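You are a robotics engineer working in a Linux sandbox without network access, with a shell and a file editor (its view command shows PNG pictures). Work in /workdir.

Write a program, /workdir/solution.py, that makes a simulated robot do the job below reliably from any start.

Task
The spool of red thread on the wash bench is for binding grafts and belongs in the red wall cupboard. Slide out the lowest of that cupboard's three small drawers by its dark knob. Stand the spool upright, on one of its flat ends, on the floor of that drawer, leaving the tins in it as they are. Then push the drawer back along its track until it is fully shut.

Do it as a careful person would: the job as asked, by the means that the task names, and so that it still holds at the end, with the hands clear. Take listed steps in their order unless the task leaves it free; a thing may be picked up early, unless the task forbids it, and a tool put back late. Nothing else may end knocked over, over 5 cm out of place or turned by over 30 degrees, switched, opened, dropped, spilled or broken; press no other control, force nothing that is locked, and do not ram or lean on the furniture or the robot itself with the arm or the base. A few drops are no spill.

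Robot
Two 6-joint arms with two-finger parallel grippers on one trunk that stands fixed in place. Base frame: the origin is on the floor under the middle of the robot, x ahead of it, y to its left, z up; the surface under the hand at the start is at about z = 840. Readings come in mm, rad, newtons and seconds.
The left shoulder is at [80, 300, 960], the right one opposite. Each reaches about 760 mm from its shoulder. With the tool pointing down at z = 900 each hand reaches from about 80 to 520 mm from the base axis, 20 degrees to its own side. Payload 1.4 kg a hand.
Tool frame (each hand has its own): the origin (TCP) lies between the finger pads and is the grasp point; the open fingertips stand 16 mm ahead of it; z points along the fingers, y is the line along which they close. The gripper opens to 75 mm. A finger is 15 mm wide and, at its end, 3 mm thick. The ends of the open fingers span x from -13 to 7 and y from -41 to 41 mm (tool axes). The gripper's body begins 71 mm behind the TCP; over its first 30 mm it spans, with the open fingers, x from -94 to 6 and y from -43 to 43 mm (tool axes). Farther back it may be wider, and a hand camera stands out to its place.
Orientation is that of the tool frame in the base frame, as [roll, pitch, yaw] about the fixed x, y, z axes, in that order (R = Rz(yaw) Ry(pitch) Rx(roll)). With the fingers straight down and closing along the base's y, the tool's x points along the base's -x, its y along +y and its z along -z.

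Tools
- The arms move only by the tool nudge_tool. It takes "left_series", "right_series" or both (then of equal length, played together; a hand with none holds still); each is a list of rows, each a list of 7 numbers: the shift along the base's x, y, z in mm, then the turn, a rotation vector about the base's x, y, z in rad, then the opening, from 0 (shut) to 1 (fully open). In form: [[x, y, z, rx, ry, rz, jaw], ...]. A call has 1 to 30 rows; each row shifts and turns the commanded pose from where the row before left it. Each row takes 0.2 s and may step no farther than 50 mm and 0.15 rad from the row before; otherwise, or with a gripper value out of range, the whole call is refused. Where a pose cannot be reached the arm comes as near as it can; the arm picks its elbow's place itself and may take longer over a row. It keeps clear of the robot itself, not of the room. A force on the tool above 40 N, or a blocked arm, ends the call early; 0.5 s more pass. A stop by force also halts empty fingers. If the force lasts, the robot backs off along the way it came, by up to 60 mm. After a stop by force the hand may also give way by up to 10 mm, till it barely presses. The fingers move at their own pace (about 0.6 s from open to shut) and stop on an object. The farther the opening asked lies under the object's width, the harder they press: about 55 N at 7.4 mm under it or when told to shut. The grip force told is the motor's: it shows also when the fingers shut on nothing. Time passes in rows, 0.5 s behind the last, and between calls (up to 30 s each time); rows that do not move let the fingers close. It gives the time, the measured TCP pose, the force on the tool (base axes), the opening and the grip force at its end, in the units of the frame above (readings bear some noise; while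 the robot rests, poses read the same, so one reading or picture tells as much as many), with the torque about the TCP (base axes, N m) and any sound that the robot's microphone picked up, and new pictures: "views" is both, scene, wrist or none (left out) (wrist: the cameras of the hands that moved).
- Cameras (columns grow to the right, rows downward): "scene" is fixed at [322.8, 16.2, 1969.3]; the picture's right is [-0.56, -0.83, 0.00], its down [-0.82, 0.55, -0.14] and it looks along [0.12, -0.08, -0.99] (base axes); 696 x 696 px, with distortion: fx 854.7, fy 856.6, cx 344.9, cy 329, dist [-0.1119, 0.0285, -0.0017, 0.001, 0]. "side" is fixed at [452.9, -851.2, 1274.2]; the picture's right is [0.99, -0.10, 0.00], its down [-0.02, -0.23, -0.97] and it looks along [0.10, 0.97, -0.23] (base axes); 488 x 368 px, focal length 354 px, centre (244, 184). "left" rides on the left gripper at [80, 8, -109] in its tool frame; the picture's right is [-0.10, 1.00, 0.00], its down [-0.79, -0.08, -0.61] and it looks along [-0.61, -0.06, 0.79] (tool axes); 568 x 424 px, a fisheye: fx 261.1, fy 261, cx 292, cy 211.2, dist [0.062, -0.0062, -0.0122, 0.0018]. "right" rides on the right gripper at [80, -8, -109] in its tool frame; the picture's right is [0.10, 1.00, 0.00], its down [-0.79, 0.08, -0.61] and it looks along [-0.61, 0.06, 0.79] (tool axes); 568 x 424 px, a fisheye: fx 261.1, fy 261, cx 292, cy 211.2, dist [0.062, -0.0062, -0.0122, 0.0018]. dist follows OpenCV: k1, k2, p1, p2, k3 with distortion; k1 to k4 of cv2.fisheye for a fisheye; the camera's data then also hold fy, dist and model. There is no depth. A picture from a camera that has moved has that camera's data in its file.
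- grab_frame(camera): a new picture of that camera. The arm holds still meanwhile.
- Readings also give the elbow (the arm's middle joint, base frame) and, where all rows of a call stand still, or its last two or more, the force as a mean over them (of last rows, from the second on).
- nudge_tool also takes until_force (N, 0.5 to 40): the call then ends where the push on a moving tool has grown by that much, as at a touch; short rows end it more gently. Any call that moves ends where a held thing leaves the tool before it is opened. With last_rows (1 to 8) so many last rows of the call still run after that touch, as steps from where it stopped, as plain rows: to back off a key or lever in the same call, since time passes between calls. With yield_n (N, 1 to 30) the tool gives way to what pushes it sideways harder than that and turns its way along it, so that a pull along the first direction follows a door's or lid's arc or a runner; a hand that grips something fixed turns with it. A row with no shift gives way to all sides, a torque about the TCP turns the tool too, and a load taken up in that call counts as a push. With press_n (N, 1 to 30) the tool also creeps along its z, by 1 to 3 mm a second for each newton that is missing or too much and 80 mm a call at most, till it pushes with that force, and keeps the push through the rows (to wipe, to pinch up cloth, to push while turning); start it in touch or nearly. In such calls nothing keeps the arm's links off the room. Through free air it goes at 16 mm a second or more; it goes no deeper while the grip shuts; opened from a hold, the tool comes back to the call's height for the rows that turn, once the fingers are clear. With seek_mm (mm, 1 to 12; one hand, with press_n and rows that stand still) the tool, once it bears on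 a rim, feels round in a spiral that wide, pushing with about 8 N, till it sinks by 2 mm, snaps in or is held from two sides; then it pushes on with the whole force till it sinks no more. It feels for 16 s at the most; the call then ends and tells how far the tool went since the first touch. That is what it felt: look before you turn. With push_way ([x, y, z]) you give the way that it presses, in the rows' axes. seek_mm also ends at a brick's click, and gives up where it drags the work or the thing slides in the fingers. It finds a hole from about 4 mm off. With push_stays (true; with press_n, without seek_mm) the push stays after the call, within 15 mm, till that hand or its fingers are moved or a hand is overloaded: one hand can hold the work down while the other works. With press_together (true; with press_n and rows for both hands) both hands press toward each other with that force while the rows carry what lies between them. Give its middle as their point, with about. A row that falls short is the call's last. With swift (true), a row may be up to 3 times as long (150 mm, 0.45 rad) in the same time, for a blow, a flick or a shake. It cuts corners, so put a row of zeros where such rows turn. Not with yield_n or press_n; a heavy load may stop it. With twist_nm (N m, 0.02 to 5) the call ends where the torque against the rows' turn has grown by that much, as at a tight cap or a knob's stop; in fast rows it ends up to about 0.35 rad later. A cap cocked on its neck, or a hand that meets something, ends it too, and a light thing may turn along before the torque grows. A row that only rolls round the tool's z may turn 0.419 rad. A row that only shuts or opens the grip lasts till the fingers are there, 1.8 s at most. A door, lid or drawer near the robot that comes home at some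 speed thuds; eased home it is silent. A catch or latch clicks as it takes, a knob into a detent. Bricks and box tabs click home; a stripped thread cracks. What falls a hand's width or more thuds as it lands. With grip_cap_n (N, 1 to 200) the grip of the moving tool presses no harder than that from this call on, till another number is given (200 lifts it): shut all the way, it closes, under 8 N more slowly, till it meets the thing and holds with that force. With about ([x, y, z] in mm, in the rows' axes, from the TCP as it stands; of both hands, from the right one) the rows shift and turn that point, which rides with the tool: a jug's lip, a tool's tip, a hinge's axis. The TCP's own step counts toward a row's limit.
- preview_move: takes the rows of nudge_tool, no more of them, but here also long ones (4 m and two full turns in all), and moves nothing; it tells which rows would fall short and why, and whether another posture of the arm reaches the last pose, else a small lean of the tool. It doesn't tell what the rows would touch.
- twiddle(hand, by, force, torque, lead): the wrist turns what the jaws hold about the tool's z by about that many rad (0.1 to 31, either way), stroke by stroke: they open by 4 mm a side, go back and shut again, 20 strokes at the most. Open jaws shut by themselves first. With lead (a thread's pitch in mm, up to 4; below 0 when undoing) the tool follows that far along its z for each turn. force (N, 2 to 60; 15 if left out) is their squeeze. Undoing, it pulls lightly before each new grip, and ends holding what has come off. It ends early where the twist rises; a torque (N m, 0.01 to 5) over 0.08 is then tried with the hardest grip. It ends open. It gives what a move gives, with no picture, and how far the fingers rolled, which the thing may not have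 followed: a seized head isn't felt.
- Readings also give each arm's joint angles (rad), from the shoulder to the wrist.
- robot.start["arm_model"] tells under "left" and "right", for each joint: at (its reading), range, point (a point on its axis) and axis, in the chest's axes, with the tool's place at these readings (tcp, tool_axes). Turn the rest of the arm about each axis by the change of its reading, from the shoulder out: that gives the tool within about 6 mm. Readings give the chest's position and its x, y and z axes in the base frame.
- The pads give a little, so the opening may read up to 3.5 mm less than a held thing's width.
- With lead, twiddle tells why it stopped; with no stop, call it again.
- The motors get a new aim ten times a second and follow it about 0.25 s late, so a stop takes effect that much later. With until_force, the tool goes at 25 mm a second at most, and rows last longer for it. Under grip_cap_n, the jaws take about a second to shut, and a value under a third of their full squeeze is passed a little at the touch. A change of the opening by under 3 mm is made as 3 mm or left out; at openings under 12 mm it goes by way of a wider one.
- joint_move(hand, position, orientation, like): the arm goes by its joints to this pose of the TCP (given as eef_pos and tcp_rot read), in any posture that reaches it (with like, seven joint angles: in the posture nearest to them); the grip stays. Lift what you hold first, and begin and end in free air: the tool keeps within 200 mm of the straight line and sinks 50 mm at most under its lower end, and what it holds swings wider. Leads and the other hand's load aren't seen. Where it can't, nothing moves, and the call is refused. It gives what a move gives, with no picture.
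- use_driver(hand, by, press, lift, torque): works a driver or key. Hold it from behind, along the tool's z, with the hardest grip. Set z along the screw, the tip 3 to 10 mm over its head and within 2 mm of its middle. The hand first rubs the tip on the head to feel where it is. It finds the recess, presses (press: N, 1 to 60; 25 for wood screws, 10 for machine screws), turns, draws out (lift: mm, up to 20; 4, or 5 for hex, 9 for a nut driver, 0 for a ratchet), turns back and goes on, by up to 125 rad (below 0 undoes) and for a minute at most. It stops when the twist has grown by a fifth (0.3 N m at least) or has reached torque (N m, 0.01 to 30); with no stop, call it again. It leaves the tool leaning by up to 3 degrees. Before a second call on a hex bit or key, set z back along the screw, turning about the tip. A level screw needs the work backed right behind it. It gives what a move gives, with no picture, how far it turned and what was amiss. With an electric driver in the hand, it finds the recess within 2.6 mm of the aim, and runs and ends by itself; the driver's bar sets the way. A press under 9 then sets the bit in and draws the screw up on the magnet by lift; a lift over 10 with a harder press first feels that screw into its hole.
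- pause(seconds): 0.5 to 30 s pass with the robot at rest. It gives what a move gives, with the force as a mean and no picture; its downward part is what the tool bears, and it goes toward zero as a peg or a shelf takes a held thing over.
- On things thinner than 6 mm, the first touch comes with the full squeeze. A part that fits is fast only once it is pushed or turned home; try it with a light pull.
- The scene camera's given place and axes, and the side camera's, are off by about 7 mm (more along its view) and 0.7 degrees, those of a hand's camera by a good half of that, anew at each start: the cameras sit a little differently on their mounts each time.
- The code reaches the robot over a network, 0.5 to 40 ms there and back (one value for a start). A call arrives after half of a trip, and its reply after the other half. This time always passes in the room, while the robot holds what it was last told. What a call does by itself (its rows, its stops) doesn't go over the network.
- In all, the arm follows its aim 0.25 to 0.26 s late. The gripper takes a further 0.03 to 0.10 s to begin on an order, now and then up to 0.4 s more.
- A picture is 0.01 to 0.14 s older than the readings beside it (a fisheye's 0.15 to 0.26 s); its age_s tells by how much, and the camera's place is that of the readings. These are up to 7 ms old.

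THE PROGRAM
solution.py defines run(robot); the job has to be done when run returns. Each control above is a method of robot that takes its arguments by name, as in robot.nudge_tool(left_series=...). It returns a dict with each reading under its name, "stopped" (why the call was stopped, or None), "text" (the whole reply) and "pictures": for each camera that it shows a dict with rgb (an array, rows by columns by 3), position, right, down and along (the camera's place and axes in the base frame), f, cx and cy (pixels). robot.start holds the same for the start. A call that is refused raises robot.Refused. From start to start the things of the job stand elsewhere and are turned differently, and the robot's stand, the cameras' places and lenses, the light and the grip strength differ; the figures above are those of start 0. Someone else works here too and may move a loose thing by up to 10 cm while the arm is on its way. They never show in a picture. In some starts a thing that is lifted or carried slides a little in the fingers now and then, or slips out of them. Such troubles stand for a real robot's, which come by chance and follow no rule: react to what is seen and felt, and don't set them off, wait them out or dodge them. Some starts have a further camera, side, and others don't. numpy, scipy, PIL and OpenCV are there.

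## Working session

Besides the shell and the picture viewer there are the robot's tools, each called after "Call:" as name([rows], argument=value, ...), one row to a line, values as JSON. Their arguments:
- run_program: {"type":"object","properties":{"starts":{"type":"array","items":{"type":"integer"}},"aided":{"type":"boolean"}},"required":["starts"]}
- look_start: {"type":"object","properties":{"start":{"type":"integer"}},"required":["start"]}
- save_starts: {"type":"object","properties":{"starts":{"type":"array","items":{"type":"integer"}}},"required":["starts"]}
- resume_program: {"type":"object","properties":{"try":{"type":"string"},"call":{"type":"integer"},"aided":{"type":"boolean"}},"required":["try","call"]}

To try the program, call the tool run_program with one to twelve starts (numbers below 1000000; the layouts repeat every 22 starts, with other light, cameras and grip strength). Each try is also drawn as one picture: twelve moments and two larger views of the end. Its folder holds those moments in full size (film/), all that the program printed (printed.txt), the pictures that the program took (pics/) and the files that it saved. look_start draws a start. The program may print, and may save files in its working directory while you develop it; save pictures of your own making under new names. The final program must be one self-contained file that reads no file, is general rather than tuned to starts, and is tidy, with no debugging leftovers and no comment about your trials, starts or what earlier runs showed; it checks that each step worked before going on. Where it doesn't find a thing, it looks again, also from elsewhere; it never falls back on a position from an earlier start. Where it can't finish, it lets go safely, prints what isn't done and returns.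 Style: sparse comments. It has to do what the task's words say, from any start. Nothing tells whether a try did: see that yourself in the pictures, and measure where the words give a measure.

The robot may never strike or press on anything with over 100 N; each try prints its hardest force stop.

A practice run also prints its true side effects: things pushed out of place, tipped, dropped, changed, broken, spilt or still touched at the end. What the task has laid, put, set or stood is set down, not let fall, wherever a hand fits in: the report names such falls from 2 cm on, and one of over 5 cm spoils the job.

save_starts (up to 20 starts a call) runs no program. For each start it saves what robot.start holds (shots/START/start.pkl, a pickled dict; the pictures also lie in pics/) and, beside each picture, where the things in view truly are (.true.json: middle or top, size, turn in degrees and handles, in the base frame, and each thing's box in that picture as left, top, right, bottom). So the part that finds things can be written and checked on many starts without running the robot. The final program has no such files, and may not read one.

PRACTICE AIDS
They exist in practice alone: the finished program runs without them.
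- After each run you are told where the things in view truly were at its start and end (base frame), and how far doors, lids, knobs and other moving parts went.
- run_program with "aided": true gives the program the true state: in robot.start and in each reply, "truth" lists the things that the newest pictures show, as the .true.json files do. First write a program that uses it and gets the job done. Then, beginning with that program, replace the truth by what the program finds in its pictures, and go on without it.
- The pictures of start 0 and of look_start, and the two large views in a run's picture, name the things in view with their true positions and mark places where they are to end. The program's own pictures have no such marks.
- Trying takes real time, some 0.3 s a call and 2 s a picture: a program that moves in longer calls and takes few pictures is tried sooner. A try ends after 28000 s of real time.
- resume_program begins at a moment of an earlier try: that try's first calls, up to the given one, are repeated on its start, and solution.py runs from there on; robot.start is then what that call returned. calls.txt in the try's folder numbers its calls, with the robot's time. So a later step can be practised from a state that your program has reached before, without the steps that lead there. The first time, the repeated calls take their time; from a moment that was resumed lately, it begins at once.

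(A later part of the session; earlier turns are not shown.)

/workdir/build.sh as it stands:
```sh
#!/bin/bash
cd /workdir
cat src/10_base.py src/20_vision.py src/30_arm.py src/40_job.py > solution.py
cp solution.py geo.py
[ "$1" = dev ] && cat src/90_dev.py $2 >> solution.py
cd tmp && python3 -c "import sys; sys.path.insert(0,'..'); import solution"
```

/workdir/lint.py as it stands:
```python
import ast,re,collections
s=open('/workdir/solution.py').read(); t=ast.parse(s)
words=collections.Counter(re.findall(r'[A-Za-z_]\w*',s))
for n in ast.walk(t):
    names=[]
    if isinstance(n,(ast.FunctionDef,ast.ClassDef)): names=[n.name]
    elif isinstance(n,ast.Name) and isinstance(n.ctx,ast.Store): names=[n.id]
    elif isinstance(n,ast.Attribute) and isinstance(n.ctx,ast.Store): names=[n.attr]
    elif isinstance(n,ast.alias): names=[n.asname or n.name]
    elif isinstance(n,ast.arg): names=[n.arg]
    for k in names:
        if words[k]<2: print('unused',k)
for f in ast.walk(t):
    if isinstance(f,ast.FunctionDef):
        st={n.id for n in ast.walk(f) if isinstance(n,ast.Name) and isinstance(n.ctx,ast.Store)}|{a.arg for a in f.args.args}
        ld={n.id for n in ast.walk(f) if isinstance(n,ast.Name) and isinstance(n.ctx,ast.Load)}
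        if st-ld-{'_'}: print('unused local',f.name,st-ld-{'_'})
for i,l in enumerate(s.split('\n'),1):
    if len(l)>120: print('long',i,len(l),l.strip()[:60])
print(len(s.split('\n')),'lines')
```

Call:
run_program(starts=[607,629,613,635,611,602], aided=true)

```text
start 607: the program ran to its end; ended at 179 s after 109 calls; force stops 0; side effects: none; picture: runs/038_start607/film.png
truly, at the start (base frame, mm): grafting drawer middle [692.0, -30.0, 1158.0], slid to 0.0 (shut 0.0, open 158.0); thread spool middle [779.0, -279.0, 862.0], turned -111.0 degrees; soap tablet middle [545.0, -300.0, 849.0], turned -90.0 degrees; soap tablet middle [545.0, -355.0, 849.0], turned -78.0 degrees; well pump switch middle [476.0, 325.0, 752.0], turned to -30.0 degrees (shut -30.0, open 30.0); priming cock middle [515.0, 432.0, 830.0], turned to -0.0 degrees (shut 0.0, open 90.0); soap tablet middle [615.0, -300.0, 849.0], turned -66.0 degrees; soap tablet middle [615.0, -355.0, 849.0], turned -54.0 degrees; peg drawer middle [523.0, -456.0, 702.0], slid to 0.0 (shut 0.0, open 360.0); dish cloth middle [440.0, -616.0, 841.0], its own corners [[308.0, -544.0, 841.0], [309.0, -548.0, 843.0], [569.0, -548.0, 843.0], [570.0, -547.0, 841.0]], 53% lying open; pot of basil middle [710.0, -521.0, 965.0], turned -90.0 degrees; hand pump lever middle [170.0, 636.0, 993.0], turned to -0.0 degrees (shut 0.0, open 35.0); suction valve middle [335.0, 600.0, 580.0], turned to 90.0 degrees (shut 0.0, open 90.0)
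truly, at the end (base frame, mm): grafting drawer middle [692.0, -30.0, 1158.0], slid to -0.0 (shut 0.0, open 158.0); thread spool middle [725.0, -126.0, 1161.0], turned -73.0 degrees; soap tablet middle [545.0, -355.0, 849.0], turned -78.0 degrees; soap tablet middle [545.0, -300.0, 849.0], turned -90.0 degrees; soap tablet middle [615.0, -355.0, 849.0], turned -54.0 degrees; soap tablet middle [615.0, -300.0, 849.0], turned -66.0 degrees; dish cloth middle [440.0, -616.0, 841.0], its own corners [[308.0, -544.0, 841.0], [309.0, -548.0, 843.0], [569.0, -548.0, 843.0], [570.0, -547.0, 841.0]], 53% lying open; well pump switch middle [476.0, 325.0, 752.0], turned to -30.0 degrees (shut -30.0, open 30.0); peg drawer middle [523.0, -456.0, 702.0], slid to 0.0 (shut 0.0, open 360.0); pot of basil middle [710.0, -521.0, 965.0], turned -90.0 degrees; plant tag drawer middle [692.0, -30.0, 1247.0], slid to 0.0 (shut 0.0, open 158.0); button drawer middle [736.0, -333.0, 1276.0], slid to 0.0 (shut 0.0, open 115.0); elastic drawer middle [736.0, -448.0, 1276.0], slid to 0.0 (shut 0.0, open 115.0)
truly, parts that move: grafting drawer slides from 0 (shut) to 158 (open) mm: 0 at the start, 0 to 158.4 on the way, -0 at the end; well pump switch turns from -30 (shut) to 30 (open) degrees: -30 at the start, -30 to -30 on the way, -30 at the end; priming cock turns from 0 (shut) to 90 (open) degrees: -0 at the start, -0 to -0 on the way, -0 at the end; peg drawer slides from 0 (shut) to 360 (open) mm: 0 at the start, 0 to 0 on the way, 0 at the end; hand pump lever turns from 0 (shut) to 35 (open) degrees: -0 at the start, -0 to -0 on the way, -0 at the end; suction valve turns from 0 (shut) to 90 (open) degrees: 90 at the start, 90 to 90 on the way, 90 at the end; plant tag drawer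 slides from 0 (shut) to 158 (open) mm: 0 at the start, 0 to 0 on the way, 0 at the end; raffia drawer slides from 0 (shut) to 158 (open) mm: 0 at the start, 0 to 0 on the way, 0 at the end
Done: the spool stands in the drawer, and that is shut.

start 629: the program ran to its end; ended at 173 s after 108 calls; force stops 0; side effects: none; picture: runs/038_start629/film.png
truly, at the start (base frame, mm): grafting drawer middle [692.0, -30.0, 1158.0], slid to 0.0 (shut 0.0, open 158.0); thread spool middle [779.0, -279.0, 862.0], turned -111.0 degrees; soap tablet middle [545.0, -300.0, 849.0], turned -90.0 degrees; soap tablet middle [545.0, -355.0, 849.0], turned -78.0 degrees; well pump switch middle [476.0, 325.0, 752.0], turned to -30.0 degrees (shut -30.0, open 30.0); priming cock middle [515.0, 432.0, 830.0], turned to -0.0 degrees (shut 0.0, open 90.0); soap tablet middle [615.0, -300.0, 849.0], turned -66.0 degrees; soap tablet middle [615.0, -355.0, 849.0], turned -54.0 degrees; peg drawer middle [523.0, -456.0, 702.0], slid to 0.0 (shut 0.0, open 360.0); dish cloth middle [440.0, -616.0, 841.0], its own corners [[308.0, -544.0, 841.0], [309.0, -548.0, 843.0], [569.0, -548.0, 843.0], [570.0, -547.0, 841.0]], 53% lying open; pot of basil middle [710.0, -521.0, 965.0], turned -90.0 degrees; hand pump lever middle [170.0, 636.0, 993.0], turned to -0.0 degrees (shut 0.0, open 35.0); suction valve middle [335.0, 600.0, 580.0], turned to 90.0 degrees (shut 0.0, open 90.0)
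truly, at the end (base frame, mm): grafting drawer middle [692.0, -30.0, 1158.0], slid to -0.0 (shut 0.0, open 158.0); thread spool middle [726.0, -123.0, 1161.0], turned -72.0 degrees; soap tablet middle [545.0, -355.0, 849.0], turned -78.0 degrees; soap tablet middle [545.0, -300.0, 849.0], turned -90.0 degrees; soap tablet middle [615.0, -355.0, 849.0], turned -54.0 degrees; soap tablet middle [615.0, -300.0, 849.0], turned -66.0 degrees; dish cloth middle [440.0, -616.0, 841.0], its own corners [[308.0, -544.0, 841.0], [309.0, -548.0, 843.0], [569.0, -548.0, 843.0], [570.0, -547.0, 841.0]], 53% lying open; well pump switch middle [476.0, 325.0, 752.0], turned to -30.0 degrees (shut -30.0, open 30.0); peg drawer middle [523.0, -456.0, 702.0], slid to 0.0 (shut 0.0, open 360.0); priming cock middle [515.0, 432.0, 830.0], turned to -0.0 degrees (shut 0.0, open 90.0); pot of basil middle [710.0, -521.0, 965.0], turned -90.0 degrees; plant tag drawer middle [692.0, -30.0, 1247.0], slid to 0.0 (shut 0.0, open 158.0); button drawer middle [736.0, -333.0, 1276.0], slid to 0.0 (shut 0.0, open 115.0); elastic drawer middle [736.0, -448.0, 1276.0], slid to 0.0 (shut 0.0, open 115.0); raffia drawer middle [692.0, -30.0, 1335.0], slid to 0.0 (shut 0.0, open 158.0)
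truly, parts that move: grafting drawer slides from 0 (shut) to 158 (open) mm: 0 at the start, 0 to 158.4 on the way, -0 at the end; well pump switch turns from -30 (shut) to 30 (open) degrees: -30 at the start, -30 to -30 on the way, -30 at the end; priming cock turns from 0 (shut) to 90 (open) degrees: -0 at the start, -0 to -0 on the way, -0 at the end; peg drawer slides from 0 (shut) to 360 (open) mm: 0 at the start, 0 to 0 on the way, 0 at the end; hand pump lever turns from 0 (shut) to 35 (open) degrees: -0 at the start, -0 to -0 on the way, -0 at the end; suction valve turns from 0 (shut) to 90 (open) degrees: 90 at the start, 90 to 90 on the way, 90 at the end; plant tag drawer slides from 0 (shut) to 158 (open) mm: 0 at the start, 0 to 0 on the way, 0 at the end; button drawer slides from 0 (shut) to 115 (open) mm: 0 at the start, 0 to 0 on the way, 0 at the end
Done: the spool stands in the drawer, and that is shut.

start 613: the program ran to its end; ended at 173 s after 108 calls; force stops 0; side effects: none; picture: runs/038_start613/film.png
truly, at the start (base frame, mm): grafting drawer middle [742.0, 20.0, 1158.0], slid to 0.0 (shut 0.0, open 158.0); thread spool middle [760.0, -250.0, 862.0], turned -118.0 degrees; well pump switch middle [526.0, 375.0, 752.0], turned to -30.0 degrees (shut -30.0, open 30.0); soap tablet middle [606.0, -305.0, 849.0], turned -78.0 degrees; soap tablet middle [606.0, -250.0, 849.0], turned -90.0 degrees; priming cock middle [565.0, 482.0, 830.0], turned to -0.0 degrees (shut 0.0, open 90.0); peg drawer middle [573.0, -406.0, 702.0], slid to 0.0 (shut 0.0, open 360.0); dish cloth middle [490.0, -566.0, 841.0], its own corners [[358.0, -494.0, 841.0], [359.0, -498.0, 843.0], [619.0, -498.0, 843.0], [620.0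, -497.0, 841.0]], 53% lying open; soap tablet middle [676.0, -305.0, 849.0], turned -54.0 degrees; soap tablet middle [676.0, -250.0, 849.0], turned -66.0 degrees; pot of basil middle [760.0, -471.0, 965.0], turned -90.0 degrees; hand pump lever middle [220.0, 686.0, 993.0], turned to -0.0 degrees (shut 0.0, open 35.0)
truly, at the end (base frame, mm): grafting drawer middle [742.0, 20.0, 1158.0], slid to -0.0 (shut 0.0, open 158.0); thread spool middle [760.0, -81.0, 1161.0], turned -145.0 degrees; soap tablet middle [606.0, -305.0, 849.0], turned -78.0 degrees; soap tablet middle [606.0, -250.0, 849.0], turned -90.0 degrees; dish cloth middle [490.0, -566.0, 841.0], its own corners [[358.0, -494.0, 841.0], [359.0, -498.0, 843.0], [619.0, -498.0, 843.0], [620.0, -497.0, 841.0]], 53% lying open; soap tablet middle [676.0, -305.0, 849.0], turned -54.0 degrees; soap tablet middle [676.0, -250.0, 849.0], turned -66.0 degrees; peg drawer middle [573.0, -406.0, 702.0], slid to 0.0 (shut 0.0, open 360.0); well pump switch middle [526.0, 375.0, 752.0], turned to -30.0 degrees (shut -30.0, open 30.0); plant tag drawer middle [742.0, 20.0, 1247.0], slid to 0.0 (shut 0.0, open 158.0); priming cock middle [565.0, 482.0, 830.0], turned to -0.0 degrees (shut 0.0, open 90.0); pot of basil middle [760.0, -471.0, 965.0], turned -90.0 degrees
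truly, parts that move: grafting drawer slides from 0 (shut) to 158 (open) mm: 0 at the start, 0 to 158.4 on the way, -0 at the end; well pump switch turns from -30 (shut) to 30 (open) degrees: -30 at the start, -30 to -30 on the way, -30 at the end; priming cock turns from 0 (shut) to 90 (open) degrees: -0 at the start, -0 to -0 on the way, -0 at the end; peg drawer slides from 0 (shut) to 360 (open) mm: 0 at the start, 0 to 0 on the way, 0 at the end; hand pump lever turns from 0 (shut) to 35 (open) degrees: -0 at the start, -0 to -0 on the way, -0 at the end; plant tag drawer slides from 0 (shut) to 158 (open) mm: 0 at the start, 0 to 0 on the way, 0 at the end; raffia drawer slides from 0 (shut) to 158 (open) mm: 0 at the start, 0 to 0 on the way, 0 at the end; button drawer slides from 0 (shut) to 115 (open) mm: 0 at the start, 0 to 0 on the way, 0 at the end
Done: the spool stands in the drawer, and that is shut.

start 635: the program ran to its end; ended at 171 s after 109 calls; force stops 0; side effects: none; picture: runs/038_start635/film.png
truly, at the start (base frame, mm): grafting drawer middle [742.0, 20.0, 1158.0], slid to 0.0 (shut 0.0, open 158.0); thread spool middle [760.0, -250.0, 862.0], turned -118.0 degrees; well pump switch middle [526.0, 375.0, 752.0], turned to -30.0 degrees (shut -30.0, open 30.0); soap tablet middle [606.0, -305.0, 849.0], turned -78.0 degrees; soap tablet middle [606.0, -250.0, 849.0], turned -90.0 degrees; priming cock middle [565.0, 482.0, 830.0], turned to -0.0 degrees (shut 0.0, open 90.0); peg drawer middle [573.0, -406.0, 702.0], slid to 0.0 (shut 0.0, open 360.0); soap tablet middle [676.0, -305.0, 849.0], turned -54.0 degrees; soap tablet middle [676.0, -250.0, 849.0], turned -66.0 degrees; dish cloth middle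 [490.0, -566.0, 841.0], its own corners [[358.0, -494.0, 841.0], [359.0, -498.0, 843.0], [619.0, -498.0, 843.0], [620.0, -497.0, 841.0]], 53% lying open; pot of basil middle [760.0, -471.0, 965.0], turned -90.0 degrees; hand pump lever middle [220.0, 686.0, 993.0], turned to -0.0 degrees (shut 0.0, open 35.0)
truly, at the end (base frame, mm): grafting drawer middle [742.0, 20.0, 1158.0], slid to -0.0 (shut 0.0, open 158.0); thread spool middle [760.0, -83.0, 1161.0], turned -144.0 degrees; soap tablet middle [606.0, -305.0, 849.0], turned -78.0 degrees; soap tablet middle [606.0, -250.0, 849.0], turned -90.0 degrees; dish cloth middle [490.0, -566.0, 841.0], its own corners [[358.0, -494.0, 841.0], [359.0, -498.0, 843.0], [619.0, -498.0, 843.0], [620.0, -497.0, 841.0]], 53% lying open; soap tablet middle [676.0, -305.0, 849.0], turned -54.0 degrees; soap tablet middle [676.0, -250.0, 849.0], turned -66.0 degrees; peg drawer middle [573.0, -406.0, 702.0], slid to 0.0 (shut 0.0, open 360.0); well pump switch middle [526.0, 375.0, 752.0], turned to -30.0 degrees (shut -30.0, open 30.0); plant tag drawer middle [742.0, 20.0, 1247.0], slid to 0.0 (shut 0.0, open 158.0); pot of basil middle [760.0, -471.0, 965.0], turned -90.0 degrees; priming cock middle [565.0, 482.0, 830.0], turned to -0.0 degrees (shut 0.0, open 90.0)
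truly, parts that move: grafting drawer slides from 0 (shut) to 158 (open) mm: 0 at the start, 0 to 158.4 on the way, -0 at the end; well pump switch turns from -30 (shut) to 30 (open) degrees: -30 at the start, -30 to -30 on the way, -30 at the end; priming cock turns from 0 (shut) to 90 (open) degrees: -0 at the start, -0 to -0 on the way, -0 at the end; peg drawer slides from 0 (shut) to 360 (open) mm: 0 at the start, 0 to 0 on the way, 0 at the end; hand pump lever turns from 0 (shut) to 35 (open) degrees: -0 at the start, -0 to -0 on the way, -0 at the end; plant tag drawer slides from 0 (shut) to 158 (open) mm: 0 at the start, 0 to 0 on the way, 0 at the end; raffia drawer slides from 0 (shut) to 158 (open) mm: 0 at the start, 0 to 0 on the way, 0 at the end; button drawer slides from 0 (shut) to 115 (open) mm: 0 at the start, 0 to 0 on the way, 0 at the end
Done: the spool stands in the drawer, and that is shut.

start 611: the program ran to its end; ended at 174 s after 108 calls; force stops 0; side effects: none; picture: runs/038_start611/film.png
truly, at the start (base frame, mm): grafting drawer middle [742.0, 20.0, 1158.0], slid to 0.0 (shut 0.0, open 158.0); thread spool middle [750.0, -241.0, 862.0], turned -160.0 degrees; soap tablet middle [583.0, -305.0, 849.0], turned -78.0 degrees; soap tablet middle [583.0, -250.0, 849.0], turned -90.0 degrees; well pump switch middle [526.0, 375.0, 752.0], turned to -30.0 degrees (shut -30.0, open 30.0); priming cock middle [565.0, 482.0, 830.0], turned to -0.0 degrees (shut 0.0, open 90.0); soap tablet middle [653.0, -305.0, 849.0], turned -54.0 degrees; soap tablet middle [653.0, -250.0, 849.0], turned -66.0 degrees; peg drawer middle [573.0, -406.0, 702.0], slid to 0.0 (shut 0.0, open 360.0); dish cloth middle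 [490.0, -566.0, 841.0], its own corners [[358.0, -494.0, 841.0], [359.0, -498.0, 843.0], [619.0, -498.0, 843.0], [620.0, -497.0, 841.0]], 53% lying open; pot of basil middle [760.0, -471.0, 965.0], turned -90.0 degrees; hand pump lever middle [220.0, 686.0, 993.0], turned to -0.0 degrees (shut 0.0, open 35.0)
truly, at the end (base frame, mm): grafting drawer middle [742.0, 20.0, 1158.0], slid to 0.0 (shut 0.0, open 158.0); thread spool middle [771.0, -70.0, 1161.0], turned -179.0 degrees; soap tablet middle [583.0, -305.0, 849.0], turned -78.0 degrees; soap tablet middle [583.0, -250.0, 849.0], turned -90.0 degrees; dish cloth middle [490.0, -566.0, 841.0], its own corners [[358.0, -494.0, 841.0], [359.0, -498.0, 843.0], [619.0, -498.0, 843.0], [620.0, -497.0, 841.0]], 53% lying open; soap tablet middle [653.0, -305.0, 849.0], turned -54.0 degrees; soap tablet middle [653.0, -250.0, 849.0], turned -66.0 degrees; peg drawer middle [573.0, -406.0, 702.0], slid to 0.0 (shut 0.0, open 360.0); well pump switch middle [526.0, 375.0, 752.0], turned to -30.0 degrees (shut -30.0, open 30.0); pot of basil middle [760.0, -471.0, 965.0], turned -90.0 degrees; plant tag drawer middle [742.0, 20.0, 1247.0], slid to 0.0 (shut 0.0, open 158.0); priming cock middle [565.0, 482.0, 830.0], turned to -0.0 degrees (shut 0.0, open 90.0)
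truly, parts that move: grafting drawer slides from 0 (shut) to 158 (open) mm: 0 at the start, 0 to 158.4 on the way, 0 at the end; well pump switch turns from -30 (shut) to 30 (open) degrees: -30 at the start, -30 to -30 on the way, -30 at the end; priming cock turns from 0 (shut) to 90 (open) degrees: -0 at the start, -0 to -0 on the way, -0 at the end; peg drawer slides from 0 (shut) to 360 (open) mm: 0 at the start, 0 to 0 on the way, 0 at the end; hand pump lever turns from 0 (shut) to 35 (open) degrees: -0 at the start, -0 to -0 on the way, -0 at the end; plant tag drawer slides from 0 (shut) to 158 (open) mm: 0 at the start, 0 to 0 on the way, 0 at the end; raffia drawer slides from 0 (shut) to 158 (open) mm: 0 at the start, 0 to 0 on the way, 0 at the end; button drawer slides from 0 (shut) to 115 (open) mm: 0 at the start, 0 to 0 on the way, 0 at the end
Done: the spool stands in the drawer, and that is shut.

start 602: the program ran to its end; ended at 183 s after 113 calls; force stops 0; side effects: none; picture: runs/038_start602/film.png
truly, at the start (base frame, mm): grafting drawer middle [692.0, 20.0, 1158.0], slid to 0.0 (shut 0.0, open 158.0); thread spool middle [727.0, -216.0, 862.0], turned -89.0 degrees; soap tablet middle [483.0, -305.0, 849.0], turned -78.0 degrees; soap tablet middle [483.0, -250.0, 849.0], turned -90.0 degrees; soap tablet middle [553.0, -305.0, 849.0], turned -54.0 degrees; soap tablet middle [553.0, -250.0, 849.0], turned -66.0 degrees; well pump switch middle [476.0, 375.0, 752.0], turned to -30.0 degrees (shut -30.0, open 30.0); priming cock middle [515.0, 482.0, 830.0], turned to -0.0 degrees (shut 0.0, open 90.0); peg drawer middle [523.0, -406.0, 702.0], slid to 0.0 (shut 0.0, open 360.0); dish cloth middle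 [440.0, -566.0, 841.0], its own corners [[308.0, -494.0, 841.0], [309.0, -498.0, 843.0], [569.0, -498.0, 843.0], [570.0, -497.0, 841.0]], 53% lying open; pot of basil middle [710.0, -471.0, 965.0], turned -90.0 degrees
truly, at the end (base frame, mm): grafting drawer middle [692.0, 20.0, 1158.0], slid to 0.0 (shut 0.0, open 158.0); thread spool middle [717.0, -75.0, 1161.0], turned -130.0 degrees; soap tablet middle [483.0, -305.0, 849.0], turned -78.0 degrees; soap tablet middle [483.0, -250.0, 849.0], turned -90.0 degrees; soap tablet middle [553.0, -305.0, 849.0], turned -54.0 degrees; soap tablet middle [553.0, -250.0, 849.0], turned -66.0 degrees; dish cloth middle [440.0, -566.0, 841.0], its own corners [[308.0, -494.0, 841.0], [309.0, -498.0, 843.0], [569.0, -498.0, 843.0], [570.0, -497.0, 841.0]], 53% lying open; peg drawer middle [523.0, -406.0, 702.0], slid to 0.0 (shut 0.0, open 360.0); pot of basil middle [710.0, -471.0, 965.0], turned -90.0 degrees; plant tag drawer middle [692.0, 20.0, 1247.0], slid to 0.0 (shut 0.0, open 158.0); well pump switch middle [476.0, 375.0, 752.0], turned to -30.0 degrees (shut -30.0, open 30.0); button drawer middle [736.0, -283.0, 1276.0], slid to 0.0 (shut 0.0, open 115.0); elastic drawer middle [736.0, -398.0, 1276.0], slid to 0.0 (shut 0.0, open 115.0); raffia drawer middle [692.0, 20.0, 1335.0], slid to 0.0 (shut 0.0, open 158.0)
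truly, parts that move: grafting drawer slides from 0 (shut) to 158 (open) mm: 0 at the start, 0 to 158.4 on the way, 0 at the end; well pump switch turns from -30 (shut) to 30 (open) degrees: -30 at the start, -30 to -30 on the way, -30 at the end; priming cock turns from 0 (shut) to 90 (open) degrees: -0 at the start, -0 to -0 on the way, -0 at the end; peg drawer slides from 0 (shut) to 360 (open) mm: 0 at the start, 0 to 0 on the way, 0 at the end; plant tag drawer slides from 0 (shut) to 158 (open) mm: 0 at the start, 0 to 0 on the way, 0 at the end; raffia drawer slides from 0 (shut) to 158 (open) mm: 0 at the start, 0 to 0 on the way, 0 at the end; button drawer slides from 0 (shut) to 115 (open) mm: 0 at the start, 0 to 0 on the way, 0 at the end; elastic drawer slides from 0 (shut) to 115 (open) mm: 0 at the start, 0 to 0 on the way, 0 at the end
Done: the spool stands in the drawer, and that is shut.
```

```bash
cd /workdir && cp -r src old/src8; for d in runs/038_*; do echo "$d $(grep plan_grip $d/dev.txt | tail -1 | grep -o 'R(h[^)]*)') | $(grep check_hold $d/dev.txt | head -1 | cut -d'>' -f2 | cut -c6-60) | raised $(grep -c RAISED $d/dev.txt) | $(grep register $d/dev.txt | tail -1 | grep -o 'out [-0-9.]*')"; done; ./build.sh && python3 lint.py; md5sum solution.py; cp solution.py old/final3.py; grep -n "def grip_options" -A24 solution.py
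```

```text
runs/038_start602 R(h16 t66 r-35) |  [14.5 -0.4  5.6] axis tilt 62.8 roll 1.6 | raised 1 | out 0.1
runs/038_start607 R(h-20 t66 r35) |  [20.9 -0.7 16.3] axis tilt 63.9 roll 2.8 | raised 0 | out 0.5
runs/038_start611 R(h24 t66 r-35) |  [21.1  2.4 11. ] axis tilt 65.9 roll -7.5 | raised 0 | out 0.7
runs/038_start613 R(h16 t66 r-35) |  [20.8  2.1 12.2] axis tilt 70.6 roll -5.6 | raised 0 | out 0.8
runs/038_start629 R(h-20 t66 r35) |  [22.2  1.7 18.8] axis tilt 64.4 roll -3.0 | raised 0 | out 0.3
runs/038_start635 R(h16 t66 r-35) |  [20.8 -0.  11. ] axis tilt 68.4 roll 2.5 | raised 0 | out 0.3
1069 lines
8cac6e21e5428a3fe399b620e2224453  solution.py
812:    def grip_options(self, spool):
813-        """Ways to grip the spool, the best first: cost, the hand's angles, the end that is held, and the crossing.
814-
815-        Rolling the hand swings its camera up from the bench, so that it can reach out flatter and farther.
816-        """
817-        if spool.upright:
818-            wanted = math.acos(-self.plan_descent()[-1][1][2, 2]) / DEG
819-            options = [((tilt - wanted) ** 2 / 30 + 0.12 * abs(heading) + 2 * shy, (heading, tilt, 0),
820-                        (SPOOL_HALF - BITE + 0.6 * shy) * UP, CROSSING + shy * UP)
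821-                       for heading, tilt, shy in grid(range(-60, 61, 2), range(36, 76), range(0, 9, 2))]
822-            options += [(tilt + abs(roll) + 0.12 * abs(heading) + 3 * shy + 60, (heading, tilt, roll),
823-                         (SPOOL_HALF - BITE) * UP, CROSSING + shy * UP)
824-                        for heading, tilt, roll, shy in
825-                        grid(range(-24, 25, 4), range(60, 85), (-40, -35, -30, 30, 35, 40), range(0, 9, 2))]
826-        else:
827-            ends = [(end, math.atan2(-end[1], -end[0]) / DEG) for end in (spool.axis, -spool.axis)]
828-            options = [((tilt - 46) ** 2 / 10 + (heading - along) ** 2 / 60 + 0.05 * abs(heading), (heading, tilt, 0),
829-                        (SPOOL_HALF - BITE) * end, LYING_CROSSING)
830-                       for heading, tilt in grid(range(-90, 91, 2), range(36, 56)) for end, along in ends
831-                       if abs(heading - along) < 35]
832-        return sorted(options, key=lambda option: option[0])
833-
834-    def plan_grip(self, spool, clutter, least_slack):
835-        """The best grip that keeps clear of everything.
836-
```

```bash
cd /workdir; md5sum solution.py; grep -c "truth\|open(" solution.py
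```

```text
8cac6e21e5428a3fe399b620e2224453  solution.py
0
```

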